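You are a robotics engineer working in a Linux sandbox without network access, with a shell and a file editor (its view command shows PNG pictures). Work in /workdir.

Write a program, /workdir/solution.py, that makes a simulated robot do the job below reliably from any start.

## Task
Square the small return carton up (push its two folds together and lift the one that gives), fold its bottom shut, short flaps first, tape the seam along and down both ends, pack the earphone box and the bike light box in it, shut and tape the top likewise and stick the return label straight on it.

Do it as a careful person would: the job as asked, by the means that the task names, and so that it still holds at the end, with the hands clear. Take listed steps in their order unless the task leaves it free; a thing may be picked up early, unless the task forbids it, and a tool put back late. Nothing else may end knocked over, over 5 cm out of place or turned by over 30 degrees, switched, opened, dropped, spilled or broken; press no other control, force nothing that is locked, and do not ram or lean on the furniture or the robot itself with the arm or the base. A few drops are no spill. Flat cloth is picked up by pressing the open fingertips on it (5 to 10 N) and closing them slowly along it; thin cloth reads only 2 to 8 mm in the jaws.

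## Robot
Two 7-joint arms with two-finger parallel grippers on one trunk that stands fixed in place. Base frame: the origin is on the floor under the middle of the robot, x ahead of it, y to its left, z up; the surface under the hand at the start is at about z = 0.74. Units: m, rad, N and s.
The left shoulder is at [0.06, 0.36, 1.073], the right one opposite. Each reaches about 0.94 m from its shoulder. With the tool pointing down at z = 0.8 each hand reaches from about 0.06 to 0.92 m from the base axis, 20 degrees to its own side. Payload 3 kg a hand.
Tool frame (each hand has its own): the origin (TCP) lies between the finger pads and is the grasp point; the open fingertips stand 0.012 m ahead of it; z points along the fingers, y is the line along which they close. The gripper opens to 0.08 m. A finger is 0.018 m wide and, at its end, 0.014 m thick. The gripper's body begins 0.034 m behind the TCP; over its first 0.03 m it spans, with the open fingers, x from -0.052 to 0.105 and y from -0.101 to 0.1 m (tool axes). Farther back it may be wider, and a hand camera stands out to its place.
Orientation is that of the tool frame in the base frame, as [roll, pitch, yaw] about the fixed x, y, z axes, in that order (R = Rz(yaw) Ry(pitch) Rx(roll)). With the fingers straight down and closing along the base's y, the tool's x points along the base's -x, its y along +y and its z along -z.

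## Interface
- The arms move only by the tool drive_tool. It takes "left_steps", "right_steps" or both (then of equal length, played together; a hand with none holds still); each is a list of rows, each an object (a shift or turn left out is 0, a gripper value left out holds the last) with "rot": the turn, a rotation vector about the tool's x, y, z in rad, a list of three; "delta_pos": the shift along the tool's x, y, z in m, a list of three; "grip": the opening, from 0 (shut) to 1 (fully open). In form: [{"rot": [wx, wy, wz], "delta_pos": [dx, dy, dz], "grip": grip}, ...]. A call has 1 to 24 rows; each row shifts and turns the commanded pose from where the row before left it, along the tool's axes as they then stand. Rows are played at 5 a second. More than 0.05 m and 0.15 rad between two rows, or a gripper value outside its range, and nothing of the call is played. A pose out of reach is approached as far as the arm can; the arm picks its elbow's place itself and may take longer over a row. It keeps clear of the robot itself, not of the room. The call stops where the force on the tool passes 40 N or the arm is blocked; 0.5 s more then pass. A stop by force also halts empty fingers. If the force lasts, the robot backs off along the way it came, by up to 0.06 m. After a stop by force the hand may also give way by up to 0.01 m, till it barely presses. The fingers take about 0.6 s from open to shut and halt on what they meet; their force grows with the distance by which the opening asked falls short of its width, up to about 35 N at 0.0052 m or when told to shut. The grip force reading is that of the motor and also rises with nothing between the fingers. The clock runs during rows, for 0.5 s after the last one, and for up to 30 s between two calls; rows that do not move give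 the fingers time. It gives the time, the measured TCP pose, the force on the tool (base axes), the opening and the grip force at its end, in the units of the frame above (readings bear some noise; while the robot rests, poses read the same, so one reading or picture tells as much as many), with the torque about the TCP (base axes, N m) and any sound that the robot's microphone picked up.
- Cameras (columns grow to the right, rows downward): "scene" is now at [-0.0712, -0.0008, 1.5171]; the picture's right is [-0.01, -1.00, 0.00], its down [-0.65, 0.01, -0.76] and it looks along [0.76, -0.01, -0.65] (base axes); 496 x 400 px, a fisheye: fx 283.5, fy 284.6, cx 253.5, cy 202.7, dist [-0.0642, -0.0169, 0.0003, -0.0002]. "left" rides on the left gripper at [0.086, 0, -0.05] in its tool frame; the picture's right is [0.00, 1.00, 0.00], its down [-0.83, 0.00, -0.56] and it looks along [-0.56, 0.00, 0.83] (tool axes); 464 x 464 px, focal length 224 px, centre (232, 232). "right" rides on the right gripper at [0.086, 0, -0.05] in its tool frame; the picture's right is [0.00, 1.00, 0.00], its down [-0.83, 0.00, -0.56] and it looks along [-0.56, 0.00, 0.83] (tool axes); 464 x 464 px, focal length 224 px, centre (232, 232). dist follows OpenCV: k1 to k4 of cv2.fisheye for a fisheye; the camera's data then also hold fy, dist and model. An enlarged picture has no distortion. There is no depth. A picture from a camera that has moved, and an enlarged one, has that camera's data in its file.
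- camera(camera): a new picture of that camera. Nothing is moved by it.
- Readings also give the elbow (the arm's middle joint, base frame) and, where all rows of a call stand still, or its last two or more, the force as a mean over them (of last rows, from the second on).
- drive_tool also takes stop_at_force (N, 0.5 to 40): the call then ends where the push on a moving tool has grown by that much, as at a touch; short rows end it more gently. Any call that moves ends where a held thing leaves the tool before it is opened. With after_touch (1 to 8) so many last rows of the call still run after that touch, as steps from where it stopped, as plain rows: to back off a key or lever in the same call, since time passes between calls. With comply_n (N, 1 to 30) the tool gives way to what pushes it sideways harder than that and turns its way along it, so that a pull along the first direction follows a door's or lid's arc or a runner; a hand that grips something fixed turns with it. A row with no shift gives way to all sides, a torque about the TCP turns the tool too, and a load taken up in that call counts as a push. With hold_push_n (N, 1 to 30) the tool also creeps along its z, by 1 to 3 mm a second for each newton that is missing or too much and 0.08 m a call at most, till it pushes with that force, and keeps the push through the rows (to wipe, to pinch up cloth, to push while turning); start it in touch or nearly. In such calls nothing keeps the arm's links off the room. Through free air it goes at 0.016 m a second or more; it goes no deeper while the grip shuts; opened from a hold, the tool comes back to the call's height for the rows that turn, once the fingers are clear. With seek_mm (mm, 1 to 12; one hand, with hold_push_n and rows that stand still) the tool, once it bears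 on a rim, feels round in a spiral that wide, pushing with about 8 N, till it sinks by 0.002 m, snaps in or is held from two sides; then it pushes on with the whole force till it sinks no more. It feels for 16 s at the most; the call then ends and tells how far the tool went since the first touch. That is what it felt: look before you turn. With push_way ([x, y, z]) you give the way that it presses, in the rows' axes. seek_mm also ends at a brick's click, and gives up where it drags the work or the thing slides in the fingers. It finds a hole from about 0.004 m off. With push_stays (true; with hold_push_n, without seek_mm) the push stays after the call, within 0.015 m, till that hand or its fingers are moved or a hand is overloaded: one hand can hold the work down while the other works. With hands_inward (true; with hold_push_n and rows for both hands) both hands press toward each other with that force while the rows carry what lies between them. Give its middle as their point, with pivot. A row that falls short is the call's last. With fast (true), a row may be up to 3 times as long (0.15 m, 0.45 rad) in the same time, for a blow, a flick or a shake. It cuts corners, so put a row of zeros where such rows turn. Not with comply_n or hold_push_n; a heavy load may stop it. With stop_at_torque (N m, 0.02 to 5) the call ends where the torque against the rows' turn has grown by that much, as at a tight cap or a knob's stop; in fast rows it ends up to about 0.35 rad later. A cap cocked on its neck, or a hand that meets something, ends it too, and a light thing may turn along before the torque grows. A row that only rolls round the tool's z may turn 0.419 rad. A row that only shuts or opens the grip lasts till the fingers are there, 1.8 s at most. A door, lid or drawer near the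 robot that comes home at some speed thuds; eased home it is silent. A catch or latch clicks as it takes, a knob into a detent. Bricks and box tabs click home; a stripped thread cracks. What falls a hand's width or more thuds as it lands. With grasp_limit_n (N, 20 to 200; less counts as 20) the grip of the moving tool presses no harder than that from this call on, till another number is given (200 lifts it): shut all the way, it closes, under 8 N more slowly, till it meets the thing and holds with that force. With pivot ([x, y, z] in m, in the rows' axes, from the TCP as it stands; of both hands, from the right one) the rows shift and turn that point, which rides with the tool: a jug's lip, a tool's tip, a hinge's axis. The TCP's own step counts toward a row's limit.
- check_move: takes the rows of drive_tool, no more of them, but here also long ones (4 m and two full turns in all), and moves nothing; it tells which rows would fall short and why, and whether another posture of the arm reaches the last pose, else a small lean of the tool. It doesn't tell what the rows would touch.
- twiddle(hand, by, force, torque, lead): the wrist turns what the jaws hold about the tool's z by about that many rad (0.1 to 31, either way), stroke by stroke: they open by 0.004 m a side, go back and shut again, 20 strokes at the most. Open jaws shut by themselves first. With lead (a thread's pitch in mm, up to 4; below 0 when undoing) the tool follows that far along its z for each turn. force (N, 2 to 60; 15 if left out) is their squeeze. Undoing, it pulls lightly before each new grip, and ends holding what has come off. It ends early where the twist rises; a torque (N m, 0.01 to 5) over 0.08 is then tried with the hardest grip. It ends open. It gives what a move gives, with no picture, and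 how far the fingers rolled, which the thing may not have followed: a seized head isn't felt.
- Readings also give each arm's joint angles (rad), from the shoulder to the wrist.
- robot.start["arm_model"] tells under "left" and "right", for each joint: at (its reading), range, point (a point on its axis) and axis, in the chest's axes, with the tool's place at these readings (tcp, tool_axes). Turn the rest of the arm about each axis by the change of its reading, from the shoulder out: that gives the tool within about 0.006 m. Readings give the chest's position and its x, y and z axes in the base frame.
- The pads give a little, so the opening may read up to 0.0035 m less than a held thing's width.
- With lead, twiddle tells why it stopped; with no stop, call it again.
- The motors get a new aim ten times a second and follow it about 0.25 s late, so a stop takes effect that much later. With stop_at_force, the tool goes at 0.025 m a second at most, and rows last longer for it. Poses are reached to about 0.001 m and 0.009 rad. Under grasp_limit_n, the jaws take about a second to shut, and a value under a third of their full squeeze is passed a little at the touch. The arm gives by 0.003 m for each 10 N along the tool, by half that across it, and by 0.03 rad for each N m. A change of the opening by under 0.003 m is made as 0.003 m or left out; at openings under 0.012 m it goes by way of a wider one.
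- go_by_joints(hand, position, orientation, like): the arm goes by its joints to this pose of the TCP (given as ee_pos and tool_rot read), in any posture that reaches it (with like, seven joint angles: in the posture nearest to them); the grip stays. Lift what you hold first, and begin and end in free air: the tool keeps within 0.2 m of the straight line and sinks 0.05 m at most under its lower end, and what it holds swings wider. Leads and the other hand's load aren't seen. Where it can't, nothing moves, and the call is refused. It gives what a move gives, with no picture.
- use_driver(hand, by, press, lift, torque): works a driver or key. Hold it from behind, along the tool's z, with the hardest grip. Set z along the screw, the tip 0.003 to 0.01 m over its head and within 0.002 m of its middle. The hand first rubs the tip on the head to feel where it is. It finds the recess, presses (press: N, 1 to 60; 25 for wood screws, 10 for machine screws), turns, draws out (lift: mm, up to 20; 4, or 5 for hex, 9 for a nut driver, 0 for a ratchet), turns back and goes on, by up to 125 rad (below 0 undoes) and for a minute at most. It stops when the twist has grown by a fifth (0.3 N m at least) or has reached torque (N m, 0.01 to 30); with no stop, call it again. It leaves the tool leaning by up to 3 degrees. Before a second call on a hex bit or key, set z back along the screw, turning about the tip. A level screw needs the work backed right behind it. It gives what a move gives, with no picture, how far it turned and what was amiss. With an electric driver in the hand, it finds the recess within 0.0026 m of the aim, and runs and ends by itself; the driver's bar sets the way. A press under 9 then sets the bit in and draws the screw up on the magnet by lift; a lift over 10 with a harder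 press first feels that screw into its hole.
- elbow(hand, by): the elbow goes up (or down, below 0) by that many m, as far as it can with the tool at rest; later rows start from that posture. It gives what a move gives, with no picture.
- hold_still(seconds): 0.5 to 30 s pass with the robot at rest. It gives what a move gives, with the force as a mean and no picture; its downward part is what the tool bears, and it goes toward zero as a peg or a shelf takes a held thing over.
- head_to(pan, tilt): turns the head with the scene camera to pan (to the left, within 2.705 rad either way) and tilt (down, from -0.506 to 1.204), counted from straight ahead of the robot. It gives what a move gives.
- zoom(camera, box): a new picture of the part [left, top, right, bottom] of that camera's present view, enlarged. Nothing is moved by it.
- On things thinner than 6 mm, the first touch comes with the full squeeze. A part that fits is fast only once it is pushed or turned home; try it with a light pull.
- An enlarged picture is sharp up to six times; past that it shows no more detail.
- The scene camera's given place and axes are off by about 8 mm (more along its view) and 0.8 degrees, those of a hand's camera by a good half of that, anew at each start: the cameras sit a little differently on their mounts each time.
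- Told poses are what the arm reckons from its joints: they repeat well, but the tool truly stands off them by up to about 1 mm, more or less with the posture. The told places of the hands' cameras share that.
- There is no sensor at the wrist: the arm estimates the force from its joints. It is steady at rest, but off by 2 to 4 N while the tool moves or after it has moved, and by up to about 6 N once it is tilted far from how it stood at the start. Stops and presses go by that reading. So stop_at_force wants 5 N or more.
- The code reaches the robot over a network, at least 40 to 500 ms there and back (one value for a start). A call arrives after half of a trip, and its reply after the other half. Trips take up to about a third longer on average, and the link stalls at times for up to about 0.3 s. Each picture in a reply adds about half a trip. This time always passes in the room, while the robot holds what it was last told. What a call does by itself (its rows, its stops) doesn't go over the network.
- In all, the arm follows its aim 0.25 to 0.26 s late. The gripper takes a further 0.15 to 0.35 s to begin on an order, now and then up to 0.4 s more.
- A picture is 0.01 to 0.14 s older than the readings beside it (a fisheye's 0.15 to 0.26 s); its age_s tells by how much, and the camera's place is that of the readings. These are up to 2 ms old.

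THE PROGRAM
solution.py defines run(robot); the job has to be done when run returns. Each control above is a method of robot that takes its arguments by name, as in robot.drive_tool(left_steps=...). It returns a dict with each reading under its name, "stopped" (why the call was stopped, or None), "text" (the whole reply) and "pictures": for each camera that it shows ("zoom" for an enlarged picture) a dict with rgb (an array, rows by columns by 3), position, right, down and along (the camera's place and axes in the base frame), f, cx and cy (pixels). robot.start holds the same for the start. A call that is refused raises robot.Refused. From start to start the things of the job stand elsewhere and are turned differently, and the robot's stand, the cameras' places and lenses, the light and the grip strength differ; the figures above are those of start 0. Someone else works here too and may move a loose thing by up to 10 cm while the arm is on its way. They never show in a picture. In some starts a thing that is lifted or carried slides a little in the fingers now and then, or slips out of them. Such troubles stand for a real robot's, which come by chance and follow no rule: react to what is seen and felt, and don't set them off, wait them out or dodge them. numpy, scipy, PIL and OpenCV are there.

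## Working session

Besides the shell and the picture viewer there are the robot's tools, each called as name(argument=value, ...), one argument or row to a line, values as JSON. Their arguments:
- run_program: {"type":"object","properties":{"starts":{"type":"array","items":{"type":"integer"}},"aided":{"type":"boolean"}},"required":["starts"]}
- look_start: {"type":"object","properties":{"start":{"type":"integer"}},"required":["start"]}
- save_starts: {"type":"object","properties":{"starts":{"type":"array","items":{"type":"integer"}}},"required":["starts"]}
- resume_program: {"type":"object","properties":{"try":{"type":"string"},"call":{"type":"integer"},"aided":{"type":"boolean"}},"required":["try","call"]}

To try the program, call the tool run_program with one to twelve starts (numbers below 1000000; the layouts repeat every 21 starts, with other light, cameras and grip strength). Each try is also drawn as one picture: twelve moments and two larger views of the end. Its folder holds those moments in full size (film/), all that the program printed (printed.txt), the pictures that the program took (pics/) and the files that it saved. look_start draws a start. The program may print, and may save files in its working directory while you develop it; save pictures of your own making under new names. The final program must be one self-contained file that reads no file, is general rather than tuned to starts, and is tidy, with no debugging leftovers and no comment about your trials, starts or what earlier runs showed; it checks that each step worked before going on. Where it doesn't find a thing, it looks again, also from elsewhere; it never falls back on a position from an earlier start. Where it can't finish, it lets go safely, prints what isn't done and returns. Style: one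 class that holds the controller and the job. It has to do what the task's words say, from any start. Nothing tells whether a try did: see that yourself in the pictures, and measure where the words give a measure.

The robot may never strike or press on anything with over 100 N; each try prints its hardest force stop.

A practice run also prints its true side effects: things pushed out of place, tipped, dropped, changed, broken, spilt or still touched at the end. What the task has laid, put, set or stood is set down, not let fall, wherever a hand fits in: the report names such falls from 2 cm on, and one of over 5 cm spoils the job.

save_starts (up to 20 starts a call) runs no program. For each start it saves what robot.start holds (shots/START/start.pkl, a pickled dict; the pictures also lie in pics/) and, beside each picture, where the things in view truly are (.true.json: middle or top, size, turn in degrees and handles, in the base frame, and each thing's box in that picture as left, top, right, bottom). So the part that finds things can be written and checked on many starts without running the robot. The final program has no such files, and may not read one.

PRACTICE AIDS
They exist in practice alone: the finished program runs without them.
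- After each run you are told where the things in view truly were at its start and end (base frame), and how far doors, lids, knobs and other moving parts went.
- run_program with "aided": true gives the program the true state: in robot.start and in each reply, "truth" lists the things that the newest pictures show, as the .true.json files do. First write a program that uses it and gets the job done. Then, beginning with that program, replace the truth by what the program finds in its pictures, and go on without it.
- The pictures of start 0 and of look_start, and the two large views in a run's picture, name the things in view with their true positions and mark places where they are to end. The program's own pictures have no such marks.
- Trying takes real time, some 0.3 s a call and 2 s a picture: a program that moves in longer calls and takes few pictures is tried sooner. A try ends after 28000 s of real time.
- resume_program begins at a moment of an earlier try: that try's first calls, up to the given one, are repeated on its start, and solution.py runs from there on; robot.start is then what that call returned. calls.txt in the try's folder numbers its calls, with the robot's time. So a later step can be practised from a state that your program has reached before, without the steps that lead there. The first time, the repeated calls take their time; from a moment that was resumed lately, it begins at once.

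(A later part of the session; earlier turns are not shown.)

```bash
cd /workdir && sed -n 420,860p job.py
```

```text
                count = max(count, int(np.ceil(max(np.linalg.norm(shift) / step, np.linalg.norm(spin) / turn) - 1e-6)))
            for hand, (shift, spin, opening) in legs.items():
                for _ in range(count):
                    p, axes = last[hand]
                    row = {'delta_pos': (axes.T @ shift / count).tolist(), 'rot': (spin / count).tolist()}
                    if opening is not None:
                        row['grip'] = float(np.clip(opening / 0.08, 0, 1))
                    last[hand] = p + shift / count, axes @ Rotation.from_rotvec(spin / count).as_matrix()
                    rows[hand].append(row)
                    aims[hand].append(last[hand])
        return rows, aims

    def move(self, left=None, right=None, step=0.04, turn=0.14, rest=0, slack=0.01, **options):
        """Moves one hand or both through way points. A stop is trouble, and so is ending over slack short."""
        paths = {hand: way if isinstance(way, list) else [way] for hand, way in zip(HANDS, (left, right)) if way is not None}
        rows, aims = self.plan(paths, step, turn)
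        for hand in paths:
            rows[hand] += [{'delta_pos': [0.0, 0.0, 0.0]}] * rest
            aims[hand] += aims[hand][-1:] * rest
        total = len(next(iter(rows.values())))
        size = int(np.ceil(total / np.ceil(total / 24)))
        for first in range(0, total, size):
            steps = {hand + '_steps': rows[hand][first:first + size] for hand in paths}
            resting = {hand: (self.position(hand), self.axes(hand)) for hand in HANDS if hand not in paths}
            reply = self.note(self.robot.drive_tool(**steps, **options))
            short = [hand for hand in paths if hand + ' hand out of reach' in reply['text']]
            for hand in paths:
                arrived = not reply['stopped'] and hand not in short
                self.aim[hand] = aims[hand][min(first + size, total) - 1] if arrived else (self.position(hand), self.axes(hand))
            if reply['stopped']:
                self.aim.update(resting)
                if 'left the tool' in reply['stopped']:
                    self.carried = None
                raise Trouble(reply['stopped'])
            if any(np.linalg.norm(self.position(hand) - aims[hand][-1][0]) > slack for hand in short):
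                raise Trouble('the %s hand cannot reach its aim' % short[0])
            if short:
                return

    def go(self, hand, *ways, **options):
        self.move(**{hand: list(ways)}, **options)

    def both(self, *ways, **options):
        """Moves both hands through way points, each given as a pose for either hand."""
        self.move(**{hand: [way[hand] for way in ways] for hand in HANDS}, **options)

    def shift(self, hand, by, **options):
        self.go(hand, (self.aim[hand][0] + by,), **options)

    def jump(self, hand, pose, like):
        """Goes to a pose by the joints, in the posture nearest to the given one."""
        turn = Rotation.from_matrix(pose[1] @ ry(1e-3)).as_euler('xyz')
        try:
            reply = self.robot.go_by_joints(hand=hand, position=pose[0].tolist(), orientation=turn.tolist(), like=list(like))
        except self.robot.Refused:
            self.go(hand, pose[:2], step=0.03, turn=0.08)
            return
        self.note(reply)
        self.aim[hand] = (self.position(hand), self.axes(hand)) if reply['stopped'] else pose[:2]
        if reply['stopped']:
            raise Trouble(reply['stopped'])

    def raise_elbow(self):
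        """Keeps the right elbow from swinging out toward the wall."""
        self.note(self.robot.elbow(hand='right', by=0.15))

    def grip(self, hand, opening, limit=None):
        options = {} if limit is None else {'grasp_limit_n': limit}
        self.note(self.robot.drive_tool(**{hand + '_steps': [{'grip': opening / 0.08}]}, **options))

    def wait(self, seconds):
        self.note(self.robot.hold_still(seconds=seconds))

    @staticmethod
    def parked(hand):
        return vec(0.5, 0.3 * SIDE[hand], 1.16), down(180)

    def is_parked(self, hand):
        return np.linalg.norm(self.aim[hand][0] - self.parked(hand)[0]) < 0.002

    def park(self, *hands):
        """Takes hands up and out of the way, and their arms into the usual posture."""
        paths = {}
        for hand in hands:
            x, y, z = self.aim[hand][0]
            twist = abs(vec(*self.now[hand + '_joint angles']) - HOME[hand])
            wound_up = twist[6] > 2.4 or hand == 'right' and twist[2] > 0.15
            if not self.is_parked(hand):
                paths[hand] = [(vec(min(x, 0.74), y, max(z, self.rim + 0.11, 0.95)),)] + [self.parked(hand)] * (not wound_up)
        if paths:
            self.move(**paths)
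        for hand in hands:
            if not self.is_parked(hand) or abs(self.now[hand + '_joint angles'][2] - HOME[hand][2]) > 0.15:
                self.jump(hand, self.parked(hand), HOME[hand])

    def withdraw(self, hand):
        """Opens a hand a little, draws it back along its fingers and parks it."""
        if self.is_parked(hand):
            return
        p, axes = self.aim[hand]
        back = p - 0.06 * axes[:, 2]
        self.grip(hand, min(0.08, self.opening(hand) + 0.03))
        self.go(hand, (back,), (vec(back[0], back[1], max(back[2], 1.06)),), step=0.025, slack=1.0)
        self.jump(hand, self.parked(hand), HOME[hand])

    def let_go(self):
        """After a mishap: sets down what a hand still carries and frees both hands."""
        carried, self.carried = self.carried, None
        remedies = [lambda hand=hand: self.withdraw(hand) for hand in HANDS * 2]
        if carried and self.opening(carried.hand) > 0.015:
            remedies.insert(0, carried.set_down)
        for remedy in remedies:
            try:
                remedy()
            except self.mishaps as mishap:
                print('While letting go:', mishap)

    def attempt(self, action, *args):
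        """Does something and tells whether it went without a mishap."""
        try:
            action(*args)
        except self.mishaps as mishap:
            print('Mishap:', mishap)
            self.let_go()
            return False
        return True

    # ---------------------------------------------------------------- looking

    @property
    def rim(self):
        return RIMS[self.stance]

    def picture(self, hand):
        """A new picture of a hand's camera, placed as the camera truly sits on its mount."""
        shot = self.robot.camera(camera=hand)['pictures'][hand]
        tcp, tool = self.position(hand), self.axes(hand)
        shift, turn = self.mounts[hand]
        spin = tool @ turning(turn) @ tool.T
        return SimpleNamespace(rgb=np.asarray(shot['rgb'], np.float32), f=shot['f'], centre=vec(shot['cx'], shot['cy']) - 0.5,
                               position=tcp + spin @ (vec(*shot['position']) + tool @ shift - tcp),
                               axes=spin @ np.array([shot['right'], shot['down'], shot['along']]).T, tcp=tcp, tool=tool)

    def calibrate_by_pads(self, hand):
        """Finds how far a camera sits off its told place from where it sees its own finger pads."""
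        picture, inner = self.picture(hand), self.opening(hand) / 2
        pads = [block(span(0.009), (side * inner, side * (inner + 0.0085)), span(0.009)) for side in (1, -1)]

        def shape(*shift):
            return [picture.tcp + (pad - vec(*shift)) @ picture.tool.T for pad in pads]

        def like(rgb):
            return np.clip((2.6 - rgb.mean(-1) / dark) / 1.6, -0.3, 1.3)

        dark = np.percentile(picture.rgb.mean(2)[cover(picture, shape(0, 0, 0)) > 0], 30) + 1e-3
        shift, quality = fit([(picture, like, shape)], [0] * 3, [0.005] * 3, (0.012, 0.008, 0.005, 0.003, 0.002, 0.002), 0.003)
        if quality > 0.4:
            self.mounts[hand] = shift, np.zeros(3)
        self.report('pads %s %s %.2f' % (hand, np.round(shift * 1000, 1), quality))

    def calibrate_by_carton(self, pictures):
        """Finds how each camera is turned on its mount from pairs of pictures of the flat carton."""
        def view(picture, first):
            def shape(x, y, yaw, *turns):
                spin = picture.tool @ turning(turns[first:first + 3]) @ picture.tool.T
                return [picture.tcp + (solid - picture.tcp) @ spin for solid in carton_shape('flat', OPEN)(x, y, yaw)]
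            return picture, likeness(picture, 'carton'), shape

        views = [view(picture, 3 * (k % 2)) for k, picture in enumerate(pictures)]
        values, quality = fit(views, [self.carton.x, self.carton.y, self.carton.yaw] + [0] * 6, [0.02, 0.02, 5] + [0.3] * 6,
                              (0.02, 0.012, 0.008, 0.005, 0.004, 0.003), 0.02)
        if quality > 0.5:
            self.mounts = {hand: (self.mounts[hand][0], turn) for hand, turn in zip(HANDS, (values[3:6], values[6:]))}
        self.report('mounts %s %.2f' % (np.round(values[3:], 2), quality))

    def see(self, kind, hand):
        """Looks for a loose thing in a new picture and tells whether it is there."""
        shape, level, period, _ = model(kind)
        picture = self.picture(hand)
        guesses = spots([picture], kind, shape, level, period, self.gun_home.y - 0.05 if kind == 'label' else 1.0)
        best, known = max(guesses), self.things.get(kind)
        rivals = [best, max((score, guess) for score, guess in guesses if abs(wrap(guess[2] - best[1][2], period)) > 60)]
        if known:
            rivals.append((best[0] - 0.15, (known.x, known.y, known.yaw)))
        views, reaches = [(picture, likeness(picture, kind), shape)], (0.018, 0.012, 0.008, 0.005, 0.004, 0.003)
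        fits = [(score, guess, *fit(views, guess, (0.02, 0.02, 10), reaches, 0.008)) for score, guess in rivals]
        score, guess, values, quality = max(fits, key=lambda found: found[0] + found[3])
        found = score > 0.3 and (kind in BOXES or score + quality > 1.05)
        place, rest = values if quality > 0.4 else guess, 'flat'
        if kind == 'tape gun' and known and score + quality < 1.35:
            match = match_fallen_gun(picture)
            if match[0] > 0.85:
                found, (_, place, rest) = True, match
        if found:
            x, y, yaw = place
            self.things[kind] = frame(x, y, wrap(yaw, period, 90 * (kind in BOXES)), FEEDER if kind == 'label' else 0)
            self.rests[kind] = rest
        self.report('see %s %.2f %.2f %s' % (kind, score, quality, found and rest.split()[-1]))
        return found

    def search(self, kind):
        """Looks over the table for a loose thing, from one place after another."""
        for hand in sorted(HANDS, key=lambda hand: hand != model(kind)[3]):
            self.park(hand)
            for x, y, z, side in LOOKOUTS:
                self.go(hand, (vec(x, y * SIDE[hand], z), down(side * SIDE[hand]), 0.08), rest=2, slack=1.0)
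                if self.see(kind, hand):
                    self.park(hand)
                    return
            self.park(hand)
        raise Trouble('the %s is not to be seen' % kind)

    def approach(self, kind, hover):
        """Hovers over a loose thing until a close picture shows it where the hand expects it, and gives its place."""
        _, _, period, hand = model(kind)
        for _ in range(4):
            expected = self.things[kind]
            hover(expected)
            if not self.see(kind, hand):
                self.withdraw(hand)
                self.search(kind)
                continue
            found = self.things[kind]
            if close(frame(found.x, found.y, wrap(found.yaw, period, expected.yaw)), expected, 0.02, 15):
                return found
        raise Trouble('the %s does not stay in its place' % kind)

    def view_carton(self, azimuth):
        """Takes pictures of the carton from the left and the right, each from an azimuth counted from straight ahead."""
        distance, slant = (0.46, 34) if self.stance == 'flat' else (0.42, 42)
        middle = 0 if self.stance in ('flat', 'lying') else self.work_place().yaw
        poses = {}
        for hand in HANDS:
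            side = middle + SIDE[hand] * azimuth
            camera = self.carton.point(up(self.rim - 0.04)) + distance * rz(side) @ vec(sin(slant), 0, cos(slant))
            poses[hand] = camera - down(side, 26 - slant) @ CAMERA, down(side, 26 - slant), 0.08
        self.both(poses, rest=2, slack=1.0)
        self.pictures = [self.picture(hand) for hand in HANDS]

    def match_carton(self, pictures, states):
        """The quality, place, shear and state (stance, flaps) that fit pictures best; what is expected is favoured."""
        likes = [likeness(picture, 'carton') for picture in pictures]

        def match(state, guess, favour):
            views = [(picture, like, carton_shape(*state)) for picture, like in zip(pictures, likes)]
            (x, y, yaw, shear), quality = fit(views, guess, (0.02, 0.02, 8, 3), (0.04, 0.03, 0.02, 0.012, 0.008, 0.005, 0.004), 0.02)
            return quality + favour + 0.03 * (state == states[0]), frame(x, y, wrap(yaw, 180, self.carton.yaw)), shear, state

        def places(state, shear):
            return spots(pictures, 'carton', lambda *place: carton_shape(*state)(*place, shear), RIMS[state[0]] - 0.04, 180)[::3]

        forms = [(state, shear) for state in states for shear in ((0, -45, -80) if state[0] == 'lying' else (0,))]
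        matches = [match(state, (self.carton.x, self.carton.y, self.carton.yaw, shear), 0) for state, shear in forms]
        if max(found[0] for found in matches) < 0.65:
            matches += [match(state, (*place, shear), -0.06) for state, shear in forms for _, place in places(state, shear)]
        return max(matches, key=lambda found: found[0])

    def find_carton(self, *states):
        """Finds where the carton is and which of some states it is in; the first is the expected one."""
        self.attempt(self.park, *HANDS)
        for azimuth, least in ((130, 0.5), (105, 0.42), (140, 0.4), (120, 0.35)):
            if not self.attempt(self.view_carton, azimuth):
                continue
            quality, place, shear, state = self.match_carton(self.pictures, states or [(self.stance, self.flaps)])
            self.report('match %.2f %.1f %s' % (quality, shear, state))
            if quality > least:
                in_full_view = close(place, self.carton, 0.05, 360)
                self.carton, self.shear, (self.stance, self.flaps) = place, shear, state
                if in_full_view:
                    self.report('found carton')
                    return
        raise Trouble('the carton is not to be seen')

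    def survey(self):
        """Calibrates the hand cameras and finds all things."""
        self.both({hand: (*self.parked(hand), 0.08) for hand in HANDS}, rest=2)
        for hand in HANDS:
            self.calibrate_by_pads(hand)
        overview = [self.picture(hand) for hand in HANDS]
        self.carton = self.match_carton(overview, [('flat', OPEN)])[1]
        self.find_carton()
        overview += self.pictures
        self.view_carton(90)
        self.calibrate_by_carton(overview + self.pictures)
        self.search('tape gun')
        gun = self.things['tape gun']
        self.gun_home = gun
        for kind in ('label', *BOXES):
            self.search(kind)
        self.gun_home = frame(*gun.point(vec(0, self.gun_crowding(), 0))[:2], gun.yaw)

    # ---------------------------------------------------------------- places

    def squaring_place(self):
        return frame(0.655, max(0.035, self.gun_home.y + 0.32), 0)

    def work_place(self):
        """Where the carton is folded and taped: clear of the gun, its seam toward the right arm."""
        y = np.clip(self.gun_home.y + 0.22, 0.0, 0.09)
        return frame(0.64 - 0.15 * y, y, -18 + 75 * y)

    def box_row(self):
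        return max(0.445, self.squaring_place().y + 0.33)

    def at(self, x, y, z, axes, opening=None):
        """A pose given along the carton's seam, across it and above the hinges of its long flaps."""
        return self.carton.pose(vec(x, y, self.rim + z), axes, opening)

    # ---------------------------------------------------------------- boxes

    @staticmethod
    def box_grip(name, box, tilt):
        """The grip on a box from above and its lean along the box; with no tilt given it leans as the reach needs."""
        outward = bearing('left', box.x, box.y)
        side, across, depth = wrap(box.yaw, 180, outward + 72), 0.0, -0.001
        if tilt is None:
            lean = np.clip((stretch('left', box.x, box.y) - 0.765) / 0.0042, 0, 15)
            tilt, across, depth = lean * cos(side - outward), lean * sin(side - outward), 0.008
        return box.point(up(TABLE + BOXES[name][2] - depth)), down(side, tilt) @ rx(-across), tilt

    def draw_box_nearer(self, name):
        """Presses on a box that lies too far off for a grip and slides it within reach."""
        def on_top(box, height):
            return pressing('left', box.point(up(TABLE + BOXES[name][2] + height)), bearing('left', box.x, box.y) + 10)

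        def hover(box):
            p, axes, _ = on_top(box, 0.06)
            self.go('left', (p - 0.06 * axes[:, 2], axes), rest=2, slack=0.05)

        self.go('left', (vec(0.6, 0.36, 1.02), down(100), 0.08))
        start = self.approach(name, hover)
        goal = frame(0.82, max(start.y, 0.26), 0)
        self.go('left', on_top(start, 0.012), step=0.015, rest=2)
        self.go('left', on_top(start, -0.002), step=0.004, rest=2)
        self.report('box pressed')
        self.go('left', *[on_top(between(start, goal, share), -0.002) for share in np.linspace(0.1, 1, 10)], step=0.012, rest=1)
        self.report('box drawn')
        self.go('left', on_top(goal, 0.08), step=0.02)

    def take_box(self, name, tilt=None):
        """Grips a box gently and lifts it. Gives how far the hand is above the box's foot, and the box's height."""
        def hover(box):
            p, axes, _ = self.box_grip(name, box, tilt)
            self.go('left', (p - 0.1 * axes[:, 2] * vec(1, 1, 0) + up(0.1), axes), rest=2)

        self.go('left', (vec(0.6, 0.36, 1.02), down(100), 0.08))
        p, axes, tilt = self.box_grip(name, self.approach(name, hover), tilt)
        self.go('left', (p - 0.045 * axes[:, 2], axes), (p, axes), step=0.02, rest=1)
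        self.grip('left', 0.0, limit=20)
        self.report('gripped ' + name)
        width, _, height = BOXES[name]
        if not height - 0.005 < self.opening('left') < width + 0.006:
            raise Trouble('the %s is not in the hand' % name)
        on_its_side = self.opening('left') < (width + height) / 2 - 0.002
        self.carried = SimpleNamespace(hand='left', set_down=lambda: self.put_box_aside(name, p[2], tilt))
        self.shift('left', up(0.02), step=0.01)
        self.shift('left', up(0.03) - 0.04 * axes[:, 2] * vec(1, 1, 0), step=0.02)
        return p[2] - TABLE, width if on_its_side else height

    def put_box_aside(self, name, height, tilt):
        """Sets the carried box down in the row to the left of the carton, away from the other box."""
        others = [self.things[other].origin for other in BOXES if other != name and other not in self.packed]
        places = [vec(x, self.box_row(), 0) for x in (0.63, 0.76, 0.695, 0.80)]
        place = max(places, key=lambda p: min([np.linalg.norm(p - other) for other in others] + [0.125]))
        x, y, z = self.aim['left'][0]
        if y < 0.3 and self.stance == 'upright':
            self.shift('left', up(max(0.0, 0.98 - z)), step=0.02)
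        self.go('left', (place + up(self.aim['left'][0][2]), down(90, tilt)), (place + up(height + 0.03),))
        self.go('left', (place + up(height + 0.003),), step=0.015, rest=1)
        self.carried = None
        self.grip('left', 0.08)
        self.shift('left', up(0.1))

    def move_box(self, name):
        self.take_box(name)
        self.carried.set_down()

    def set_aside(self, name, nearest):
        """Sees to it that a box lies within easy reach and no farther right than a line."""
        for tries_left in range(7, -1, -1):
            self.search(name)
            box = self.things[name]
            if box.y > nearest and box.x < 0.81:
                return
            if tries_left:
                self.attempt(self.draw_box_nearer if stretch('left', box.x, box.y) > 0.803 else self.move_box, name)
        raise Trouble('the %s cannot be set aside' % name)

    def clear_work_area(self):
        for name in sorted(BOXES, key=lambda name: self.things[name].x):
            self.set_aside(name, self.box_row() - 0.03)

    # ---------------------------------------------------------------- squaring

    def slide_flat(self):
        """Presses on the flat carton with both hands and slides it square in front of the robot."""
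        start, goal = self.carton, self.squaring_place()

        def hands(place, height):
            return {hand: pressing(hand, place.point(vec(-0.02, 0.125 * SIDE[hand], TABLE + 2 * CARD + height)), 90 * SIDE[hand])
                    for hand in HANDS}

        aside = frame(start.x, max(start.y, 0.3 * start.y + 0.7 * goal.y), start.yaw)
        self.both(hands(start, 0.17), hands(start, 0.015))
        self.both(hands(start, -0.002), step=0.005, rest=2)
        self.both(*[hands(between(aside, goal, share), -0.002) for share in np.linspace(0, 1, 6)], step=0.012, rest=1)
        self.both(hands(goal, 0.08), step=0.02)
        self.carton = goal

    def push_folds_together(self):
        """Pushes the two folds together, lifts the right one and bends the tube past square till it stays."""
        first = 2 if self.stance == 'flat' else max(2, 89 + self.shear)
        x, y = self.carton.x, self.carton.y + HALF_W * cos(first)
        tube = min(y, 0.11)

        def base(angle):
            return np.interp(angle, [max(first, 15), max(first + 6, 48)], [y, tube])

        def right(angle, gap=0.0, height=0.0):
            hinge = vec(x, base(angle) - HALF_L - 2 * HALF_W * cos(angle), TABLE + CARD + 2 * HALF_W * sin(angle))
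            return hinge + vec(0, -0.007 - gap, 0.0115 + height), down(-90, np.interp(angle, [84, 88], [-5, 0])), 0.055

        def left(angle, gap=0.0, height=0.0):
            edge = vec(x, base(angle) + HALF_L + 0.0025 + gap, TABLE + height + np.interp(angle, [0, 40, 85], [0.0035, 0.006, 0.028]))
            axes = down(90, -np.interp(angle, [0, 45, 85], [8, 10, 38]))
            return edge - axes @ vec(-0.009, 0, TIP), axes, 0.055

        def hands(angle, gap=None, height=0.0):
            gap = -np.interp(angle, [8, 30, 50], [0.009, 0.002, 0.0]) if gap is None else gap
            return {'left': left(angle, gap, height), 'right': right(angle, gap, height)}

        self.both(hands(first, 0.012, 0.06))
        self.both(hands(first, 0.012, 0.007), step=0.02, rest=1)
        self.both(hands(first, 0.012), hands(first, 0.0), hands(first), step=0.002, rest=1)
        self.report('squeezed')
        self.stance = 'lying'
        for angles in ([3, 4, 5, 6, 8, 10, 12, 15, 18], range(21, 52, 3), range(54, 85, 3)):
            self.both(*[hands(max(angle, first)) for angle in angles], rest=2)
        self.go('right', right(88, 0.001, -0.0065), step=0.002, rest=2)
        self.report('pinned')
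        if self.lag('right')[2] < 0.003:
```

```bash
cd /workdir && sed -n 860,1280p job.py
```

```text
        if self.lag('right')[2] < 0.003:
            raise Trouble('the fold has slipped from the fingers')
        self.go('left', left(85, 0.02, 0.002), step=0.003)
        self.go('left', left(85, 0.05, 0.03), left(85, 0.12, 0.2), self.parked('left'))
        self.go('right', *[right(angle, 0.002, np.interp(angle, [106, 126], [-0.0065, -0.003]))
                           for angle in range(90, 135, 4)], rest=2)
        self.report('overbent')
        self.wait(20)
        self.go('right', *[right(angle, 0.002, -0.002) for angle in range(128, 91, -4)])
        self.go('right', right(92, 0.002, 0.01), step=0.003)
        self.shift('right', vec(-0.02, -0.03, 0.1))
        self.carton = frame(x, tube, 0)

    def square_up(self):
        self.find_carton()
        for tries in range(10):
            in_place = close(self.carton, self.squaring_place(), 0.02, 2.5)
            self.attempt(self.push_folds_together if in_place else self.slide_flat)
            self.find_carton()
            if self.stance == 'lying' and self.shear > -1 - tries / 2:
                return
        raise Trouble('the carton does not stay square')

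    def lift_tube(self):
        """Takes the lying tube by its upper flap, stands it bottom up and turns it to the work place."""
        start, goal = self.carton, self.work_place()
        half_height = FLAP + WALL / 2
        grasp = vec(0.019 - half_height, 0, HALF_W + CARD / 2)

        def held(place, pitch=0.0, lift=0.0, back=0.0):
            middle = vec(-back, 0, TABLE + half_height * sin(pitch) + (HALF_W + CARD) * cos(pitch) + lift)
            return place.pose(middle + ry(pitch) @ grasp, ry(pitch) @ down(-90) @ rx(90))

        self.go('right', (vec(0.5, -0.05, 1.08), down(200), 0.05))
        self.jump('right', held(start, lift=0.12, back=0.055), [1.32, 0.72, -0.35, 1.93, -1.95, 1.14, 1.19])
        self.go('right', held(start, back=0.055))
        self.go('right', held(start), step=0.015, rest=1)
        self.grip('right', 0.0, limit=30)
        self.report('pinched')
        if abs(self.opening('right') - CARD) > 0.0025:
            raise Trouble('the flap is not between the fingers')
        stood, turned = frame(0.6, max(0.06, goal.y + 0.02), 0), frame(goal.x - 0.006, goal.y, goal.yaw - 90)
        path = [held(between(start, stood, pitch / 90), pitch, np.interp(pitch, [0, 10, 30, 90], [0, 0.01, 0.025, 0.02]))
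                for pitch in range(0, 91, 10)]
        path += [held(between(stood, turned, share), 90, 0.02) for share in np.linspace(0.1, 1, 10)]
        self.carton = frame(stood.x, stood.y, 35)
        self.go('right', *path, step=0.02, turn=0.1, rest=1)
        self.go('right', held(turned, 90), step=0.005, rest=2)
        self.grip('right', 0.04)
        self.shift('right', up(0.06), step=0.02)
        self.carton, self.stance = goal, 'bottom up'

    def stand_bottom_up(self):
        for _ in range(4):
            self.attempt(self.lift_tube)
            self.find_carton(*sorted((('bottom up', OPEN), ('lying', OPEN)), key=lambda state: state[0] != self.stance))
            if self.stance == 'bottom up':
                return
        raise Trouble('the carton cannot be stood up')

    # ---------------------------------------------------------------- shifting the standing carton

    def tow(self):
        """Takes the open carton by its right long flap and slides it to the work place."""
        start, goal, lean = self.carton, self.work_place(), rx(-self.flaps[1])

        def on_flap(place, lift=0.0, opening=None):
            return place.pose(vec(0, -HALF_W, self.rim) + lean @ vec(0, -CARD / 2, FLAP - 0.016 + lift), lean @ down(180), opening)

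        self.go('right', on_flap(start, 0.08, 0.05))
        self.go('right', on_flap(start), step=0.015, rest=1)
        self.grip('right', 0.0, limit=30)
        self.report('towing')
        if abs(self.opening('right') - CARD) > 0.0025:
            raise Trouble('the flap is not between the fingers')
        self.go('right', *[on_flap(between(start, goal, share)) for share in np.linspace(0.1, 1, 10)], step=0.012, turn=0.08, rest=2)
        self.carton = goal
        self.grip('right', 0.04)
        self.go('right', on_flap(goal, 0.06), step=0.02)

    def push_round(self, angle):
        """Pushes the carton at opposite corners, so that it turns clockwise on the spot."""
        start = self.carton
        faces = [(side * spot, side * outward) for side in (1, -1)
                 for spot, outward in ((vec(-HALF_L - CARD, 0.05, 0), vec(-1, 0, 0)), (vec(-0.05, -HALF_W - CARD, 0), vec(0, -1, 0)))]
        spot, outward = max(faces, key=lambda face: (rz(start.yaw - angle / 2) @ face[0])[1] / np.linalg.norm(face[0]))

        def hands(turn, gap, lift=0.0):
            place = frame(start.x, start.y, start.yaw - turn, self.rim - 0.012 + lift)
            finger = abs(place.axes @ outward) @ vec(0.013, 0.009, 0)
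            return {hand: (place.point(side * (spot + outward * (finger + gap))), down(90 * side, -10), 0.0)
                    for hand, side in SIDE.items()}

        self.both(hands(0, 0.012, 0.07))
        self.both(hands(0, 0.012), step=0.02)
        self.carton = frame(start.x, start.y, start.yaw - angle / 2)
        self.both(*[hands(turn, 0) for turn in np.linspace(0, angle, 19)], step=0.008, rest=1)
        self.both(hands(angle, 0.012), hands(angle, 0.012, 0.07), step=0.015)
        self.carton = frame(start.x, start.y, start.yaw - angle)

    def slide_carton(self, goal):
        """Takes the standing carton between the open fingers of both hands and slides it sideways, in line with a place."""
        start = self.carton
        goal = frame(*goal.point(goal.local(start.origin) * vec(1, 0, 0))[:2], goal.yaw)

        def hands(place, gap, lift=0.0):
            return {hand: place.pose(vec(0, SIDE[hand] * (HALF_W + CARD + 0.011 + gap), self.rim - 0.012 + lift),
                                     down(90 * SIDE[hand], -10), 0.08) for hand in HANDS}

        self.both(hands(start, 0.015, 0.1))
        self.both(hands(start, 0.015), step=0.02)
        self.both(hands(start, -0.003), step=0.004, rest=1)
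        self.report('between the hands')
        self.both(*[hands(between(start, goal, share), -0.003) for share in np.linspace(0.2, 1, 5)], step=0.008, turn=0.05, rest=1)
        self.both(hands(goal, 0.015), step=0.005)
        self.both(hands(goal, 0.015, 0.1), step=0.025)
        self.carton = goal

    def hold_flaps_down(self, x):
        """The open left hand presses both long flaps shut at a point along the seam."""
        self.go('left', self.at(x, 0, 0.08, down(180), 0.08))
        self.go('left', self.at(x, 0, 0.05, down(180)), self.at(x, 0, TIP - 0.005, down(180)), step=0.008)

    def drag_carton(self, distance):
        """Presses on the standing carton and slides it along its seam."""
        self.hold_flaps_down(0)
        way = self.carton.axes[:, 0] * distance
        self.shift('left', way, step=0.006, rest=2)
        self.report('carton dragged')
        self.shift('left', up(0.07), step=0.015)
        self.carton = frame(*(self.carton.origin + way)[:2], self.carton.yaw)

    def bring_to_work_place(self, distance=0.02, angle=4):
        """Turns and slides the standing carton till it is at the work place; a small rest is put up with."""
        goal = self.work_place()
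        for tries in range(8):
            if close(self.carton, goal, distance + 0.002 * tries, angle + 0.5 * tries):
                return
            along, across, _ = -goal.local(self.carton.origin)
            turn = self.carton.yaw - goal.yaw
            if self.flaps in (OPEN, SPREAD):
                self.attempt(self.tow)
            elif turn > 25:
                self.attempt(self.push_round, min(turn, 92))
            elif along > 0.03 or abs(along) > abs(across) and abs(turn) < angle:
                self.attempt(self.drag_carton, along)
            else:
                self.attempt(self.slide_carton, goal)
            self.find_carton()
        raise Trouble('the carton cannot be brought to its place')

    def turn_round(self):
        """Makes the carton's ends change places."""
        self.carton = frame(self.carton.x, self.carton.y, self.carton.yaw + 180)
        self.front_is_left = not self.front_is_left
        self.taped = {{'near end': 'far end', 'far end': 'near end'}.get(part, part) for part in self.taped}
        self.bring_to_work_place()

    # ---------------------------------------------------------------- folding

    def fold_short_flaps(self):
        """Pinches both short flaps to true the carton, then pushes them in past level till their creases keep the fold."""
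        def hands(out, tip, opening, twist=0.0):
            far_lean = -np.interp(out, [0.002, 0.024, 0.038], [15, 21, 25]) - np.interp(tip, [0.06, 0.09], [0, 8])
            return {hand: self.at(end * (HALF_L + out), y, tip + TIP - 0.004, down(twist - 90, lean), opening)
                    for hand, end, y, lean in (('left', -1, -0.002, 0), ('right', 1, 0.0076, far_lean))}

        self.both(hands(0.002, 0.12, 0.05))
        self.both(hands(0.002, 0.058, 0.05), step=0.02)
        self.both(hands(0.002, 0.058, 0.0, 1.0), rest=6, grasp_limit_n=200)
        self.report('trued')
        self.both(hands(0.002, 0.058, 0.012, 1.0), rest=3)
        self.both(hands(0.002, 0.092, 0.012), hands(0.036, 0.092, 0.012), hands(0.04, 0.048, 0.012), step=0.02)
        self.both(*[hands(0.04 - 0.014 * k, 0.048 - 0.016 * k, 0.012 + 0.068 * k) for k in np.linspace(0, 1, 12)], rest=2)
        self.both(hands(0.026, 0.02, 0.08), hands(0.024, 0.0, 0.08), step=0.005, rest=2)
        self.both(hands(0.024, -0.012, 0.08), step=0.004, rest=2)
        self.wait(7)
        self.report('short flaps held')
        given = all(self.lag(hand)[2] < 0.009 for hand in HANDS)
        self.both(hands(0.024, 0.03, 0.08), step=0.012)
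        self.both(hands(0.024, 0.12, 0.08))
        if not given:
            raise Trouble('a short flap has jammed')

    def fold_long_flaps(self):
        """The left hand holds the short flaps while the right turns one long flap in; then it sweeps the other."""
        def pinch(angle, x, lift=0.0):
            return self.at(*(vec(x, -HALF_W, lift) + rx(-angle) @ vec(0, -CARD / 2, 0.052)), rx(-angle) @ down(0, 90))

        def hold(tip):
            return self.at(0, -0.013, tip + 0.0145, down(-90, 25), 0.08)

        def sweep(angle, gap=0.0, lift=0.0):
            r = np.interp(angle, [0, 90], [0.056, 0.035])
            y = HALF_W - r * sin(angle) + (CARD + gap) * cos(angle) - 0.04
            y = max(y, HALF_W - FLAP * sin(angle) + CARD + gap - 0.04) if angle < 0 else y
            return self.at(-0.005, y, r * cos(angle) + (CARD + gap) * sin(angle) + TIP + lift, down(180), 0.08)

        left_angle, right_angle = self.flaps[:2]
        short_flaps_loose = right_angle <= 0
        self.move(left=hold(0.12), right=(self.carton.point(vec(-0.1, -0.25, 1.08)), down(200), 0.05))
        self.jump('right', pinch(right_angle, -0.19, 0.06), [1.15, 0.33, -0.3, 2.33, -1.88, 1.31, -0.43])
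        self.move(left=hold(0.03 if short_flaps_loose else 0.12), right=pinch(right_angle, -0.16), step=0.025)
        self.move(left=hold(-0.001 if short_flaps_loose else 0.12), right=pinch(right_angle, -0.098), step=0.01, rest=1)
        self.grip('right', 0.0, limit=200)
        self.report('holding')
        if abs(self.opening('right') - CARD) > 0.0025:
            raise Trouble('the long flap is not between the fingers')
        if short_flaps_loose:
            self.go('right', *[pinch(angle, -0.098) for angle in np.arange(right_angle, 46, 4)], rest=1)
            p, axes, _ = hold(0)
            self.go('left', (p - 0.03 * axes[:, 2],), step=0.01)
            self.shift('left', up(0.1))
        self.move(left=sweep(left_angle, 0.018, 0.07), right=pinch(65, -0.098))
        self.go('left', sweep(left_angle, 0.018), step=0.025)
        self.go('left', *[sweep(angle) for angle in np.arange(left_angle, 66, 5)], step=0.01, rest=1)
        self.grip('right', 0.012)
        self.go('right', pinch(65, -0.17), step=0.015)
        self.go('left', sweep(80), sweep(90, -0.008), step=0.004, rest=2)
        self.report('straddled')
        self.shift('right', vec(-0.04, -0.12, 0.08))
        self.jump('right', (vec(0.52, -0.3, 1.05), down(180)), HOME['right'])
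        self.wait(2)
        self.shift('left', up(0.05), step=0.012)

    def bend_flaps(self, action, goal, *partly):
        """Works on the flaps until they are seen to rest at the given angles."""
        for _ in range(3):
            before = self.flaps
            possible = (goal, before, *partly) if self.attempt(action) else (before, *partly)
            self.find_carton(*[(self.stance, flaps) for flaps in dict.fromkeys(possible)])
            if self.flaps == goal:
                return
        raise Trouble('the flaps do not stay as they are bent')

    def fold_shut(self):
        self.bring_to_work_place(0.016, 7)
        long_flap = self.flaps[0]
        self.bend_flaps(self.fold_short_flaps, (long_flap, long_flap, SHORT_FOLD, SHORT_FOLD))
        self.bend_flaps(self.fold_long_flaps, FOLDED, FOLDED, (long_flap, *FOLDED[1:]))

    # ---------------------------------------------------------------- the tape gun

    def gun_crowding(self):
        """How far the gun's handle has to come to the left for the palm to clear the label feeder."""
        feeder = self.things['label'].point(block(np.linspace(-0.05, 0.093, 15), span(0.059), (0,)))
        feeder = self.things['tape gun'].local(feeder)
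        beside = feeder[abs(feeder[:, 0] - GUN_GRIP[0]) < 0.04, 1]
        return max(0.0, beside.max(initial=-1.0) - GUN_GRIP[1] + 0.114)

    @staticmethod
    def on_handle(gun, height=0.0, opening=None):
        """The right hand's pose on the handle of a lying gun, or above it."""
        return gun.pose(GUN_GRIP + up(height), down(180), opening)

    def find_gun(self):
        """Hovers over the gun and gives its place."""
        def hover(gun):
            if self.rests['tape gun'] != 'flat' or not close(gun, self.gun_home, 0.06, 25):
                raise Trouble('the tape gun does not lie in its place')
            self.go('right', self.on_handle(gun, 0.09, 0.08), rest=2)

        self.park('right')
        return self.approach('tape gun', hover)

    def grip_gun(self):
        """Grips the gun's handle; where the feeder leaves the palm no room, the fingers first draw it aside."""
        gun = self.find_gun()
        for _ in range(3):
            shift = min(self.gun_crowding(), 0.025)
            if shift < 0.007:
                break
            self.things['tape gun'] = frame(*gun.point(vec(0, shift, 0))[:2], gun.yaw)
            self.go('right', *[self.on_handle(self.things['tape gun'], height) for height in (0.04, 0)], step=0.015, rest=1)
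            self.go('right', *[(*self.aim['right'], width) for width in np.linspace(0.08, 0.02, 13)], rest=3, grasp_limit_n=200)
            self.report('gun drawn aside')
            self.let_gun_go()
            gun = self.find_gun()
        self.go('right', self.on_handle(gun, 0.04, 0.05), self.on_handle(gun), step=0.015, rest=1)
        self.grip('right', 0.0, limit=200)
        self.gun_slide = np.zeros(2)
        self.report('gun gripped')
        if abs(self.opening('right') - HANDLE_WIDTH) > 0.004:
            raise Trouble('the tape gun is not in the hand')

    def let_gun_go(self):
        self.carried = None
        self.grip('right', 0.05)
        self.shift('right', up(0.09), step=0.03)

    def straighten_gun(self):
        self.grip_gun()
        self.go('right', self.on_handle(self.gun_home, 0.002), step=0.008, turn=0.06, rest=1)
        self.let_gun_go()

    def measure_gun_slide(self):
        """Sees how far the handle has slid toward the fingertips and pivoted between the pads."""
        picture = self.picture('right')

        def shape(slide, pivot, along):
            return [picture.tcp + (handle_solid() @ down(180) @ ry(pivot).T + vec(along, 0, slide)) @ picture.tool.T]

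        values, quality = fit([(picture, lambda rgb: np.clip(2.4 * tint(rgb, 'tape gun'), -0.3, 1.3), shape)],
                              (*self.gun_slide, -0.008), (0.005, 15, 0.01), (0.012, 0.008, 0.005, 0.003, 0.002), 0.004)
        if quality > 0.4:
            self.gun_slide = values[:2]
        self.report('gun slide %s %.2f' % (np.round(values * [1000, 1, 1000], 1), quality))

    def with_gun(self, p, axes, opening=None):
        """The hand's pose that puts the gun where a hand at the given pose would have it if it had not slid."""
        slide, pivot = self.gun_slide
        axes = axes @ ry(-pivot)
        return p - slide * axes[:, 2], axes, opening

    @staticmethod
    def gun_axes(turn):
        """The hand's axes some way through the turn of 120 degrees that takes the gun from lying to upright. The gun's
        weight stays behind its roller and toward its side plate, so that it would fall flat."""
        spin, late = Rotation.from_matrix(GUN_UPRIGHT @ down(180).T).as_rotvec(degrees=True), max(0, turn - 50)
        return rz(-0.45 * late) @ turning(spin * turn / 120) @ down(180) @ rz(-0.42 * late)

    def gun_raising(self, gun):
        """Poses that turn a lying gun nearly upright while its head, too heavy for the grip, slides on the table."""
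        head = gun.point(GUN_GRIP + down(180) @ ROLLER) * vec(1, 1, 0)
        poses = [self.on_handle(gun)[:2]]
        for turn, share in zip((2, 6, 12, 20, 30, 40, 50, 60, 70, 80, GUN_LEAN), (0, 0, 0.03, 0.15, 0.35, 0.55, 0.75, 0.9, 1, 1, 1)):
            axes = rz(gun.yaw * (1 - share)) @ self.gun_axes(turn)
            lean = np.hypot(*axes[:2, 2])
            height = max(-0.029 * axes[2, 2] + 0.006 * lean, -0.025 * axes[2, 2] + ROLLER_R * lean)
            poses.append((head + vec((0.78 - head[0]) * share, 0, TABLE + height + 0.001) - axes @ ROLLER, axes))
        return poses

    def take_gun(self):
        self.grip_gun()
        self.carried = SimpleNamespace(hand='right', set_down=self.lay_gun_down)
        self.go('right', *self.gun_raising(self.things['tape gun'])[1:], step=0.02, turn=0.1)
        self.shift('right', up(0.03), step=0.015, rest=2)
        self.measure_gun_slide()
        if np.any(abs(self.gun_slide) > (0.009, 4.5)):
            raise Trouble('the tape gun has slid in the fingers')

    def lay_gun_down(self):
        """Lays the gun in its place, from the air or from wherever the hand is in raising it."""
        p, axes = self.gun_raising(self.gun_home)[-1]
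        if self.aim['right'][0][2] > p[2] + 0.01:
            self.go('right', (p + up(0.03), axes), step=0.03, turn=0.12, rest=2)
            self.measure_gun_slide()
        poses = [self.with_gun(*pose) for pose in self.gun_raising(self.gun_home)]
        self.go('right', *[pose for pose in poses[:0:-1] if pose[0][2] < self.aim['right'][0][2] + 0.005], poses[0],
                step=0.02, turn=0.1, rest=1)
        self.report('gun back')
        self.let_gun_go()
        self.things['tape gun'] = self.gun_home

    def reach_over(self, pose, side):
        """Takes the right hand from its parking pose to where it stands off a pose along its fingers."""
        p, axes, opening = pose
        self.go('right', (vec(0.6, p[1], 1.08), down(90 + side / 2), opening), (p - 0.1 * axes[:, 2] + up(0.03), axes), slack=0.04)

    def topple_gun(self):
        """Tips a gun that stands on its roll over with a rising push: onto its side plate, if the reach allows it."""
        gun, (_, roll, _, plate) = self.things['tape gun'], gun_parts(self.rests['tape gun'])
        way, side = vec(0, np.sign(plate[0, 1] - roll[:, 1].mean()), 0), wrap(gun.yaw + 90, 180, 250)
        if np.diff([max(0.8, stretch('right', *gun.point(roll.mean(0) + out * way)[:2])) for out in (0.058, -0.058)]) > 0.03:
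            way = -way
        poses = [pressing('right', gun.point(roll.mean(0) + out * way + up(height)), side)
                 for out, height in ((-0.058, 0.008), (-0.042, 0.008), (-0.002, 0.054), (0.035, 0.054))]
        self.reach_over(poses[0], side)
        self.go('right', *poses, step=0.008, slack=0.04)
        self.shift('right', -0.08 * poses[-1][1][:, 2], slack=0.04)

    def drag_gun(self, goal):
        """Presses on the roll of the lying gun and slides it to a place; its handle swings round away from the feeder."""
        gun, rest = self.things['tape gun'], self.rests['tape gun']
        roll, turn = gun_parts(rest)[1], wrap(goal.yaw - gun.yaw, 360, 130 if rest == 'flat' else -60)
        (x, y, _), (goal_x, goal_y, _) = gun.point(roll.mean(0)), goal.point(roll.mean(0))
        side = bearing('right', x, y) + (360 if turn < 25 or stretch('right', x, y) > 0.85 else 180)
        start = frame(x - np.clip(stretch('right', x, y) - 0.89, 0, 0.028), y, side)
        end = frame(goal_x, goal_y, min(side + turn, 392))

        def on_roll(place, height):
            lean = np.clip((stretch('right', place.x, place.y) - 0.76) / 0.0026, 0, 68)
            axes = down(place.yaw, lean * cos(place.yaw - bearing('right', place.x, place.y)))
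            tip = place.point(up(roll[:, 2].max() + height + np.interp(lean, [0, 35, 68], [0, 0.004, -0.005])))
            return tip - TIP * axes[:, 2], axes, 0.055

        self.reach_over(on_roll(start, 0.025), side)
        self.go('right', on_roll(start, 0.025), step=0.02, slack=0.04)
        self.go('right', on_roll(start, -0.006), step=0.005, rest=2, slack=0.04)
        self.report('gun pressed')
        self.go('right', *[on_roll(between(start, end, share), -0.006) for share in np.linspace(0.1, 1, 10)], step=0.012, turn=0.08)
        self.report('gun drawn')
        self.shift('right', up(0.04) - 0.06 * self.aim['right'][1][:, 2], step=0.02, slack=0.04)

    def turn_gun_over(self):
        """Takes an upturned gun by the end of its handle, lets it hang and lays it down on its other side."""
        gun, head = self.things['tape gun'], frame(0.84, self.gun_home.y + 0.025, 0)

        def on_end(height):
            return gun.pose(UPTURNED_GRIP + up(height), down(180), 0.06)

        def over_head(angle, lift=0.0):
            tilt = np.interp(angle, [10, 35, 90], [-35, -60, 0])
            return head.pose(vec(-0.28 * sin(angle), 0, TABLE + 0.029 + 0.265 * cos(angle) + lift), down(180, tilt))

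        self.reach_over(on_end(0), 180)
        self.go('right', on_end(0), step=0.015, rest=1)
        self.grip('right', 0.0, limit=20)
        self.report('gun gripped by its end')
        if abs(self.opening('right') - HANDLE_WIDTH) > 0.004:
            raise Trouble('the tape gun is not in the hand')
        self.go('right', (vec(0.72, head.y, TABLE + 0.31), down(180)), over_head(10, 0.02), step=0.02, turn=0.1)
        self.report('gun hangs')
        self.go('right', *[over_head(angle) for angle in range(10, 91, 10)], step=0.02, turn=0.1, rest=1)
        self.report('gun turned over')
        self.let_gun_go()

    def tidy_gun(self):
        """Sees to it that the gun lies in its place, also after a fall, and tells whether it does."""
        home, work = self.gun_home, self.work_place()
        for tries_left in range(12, -1, -1):
```

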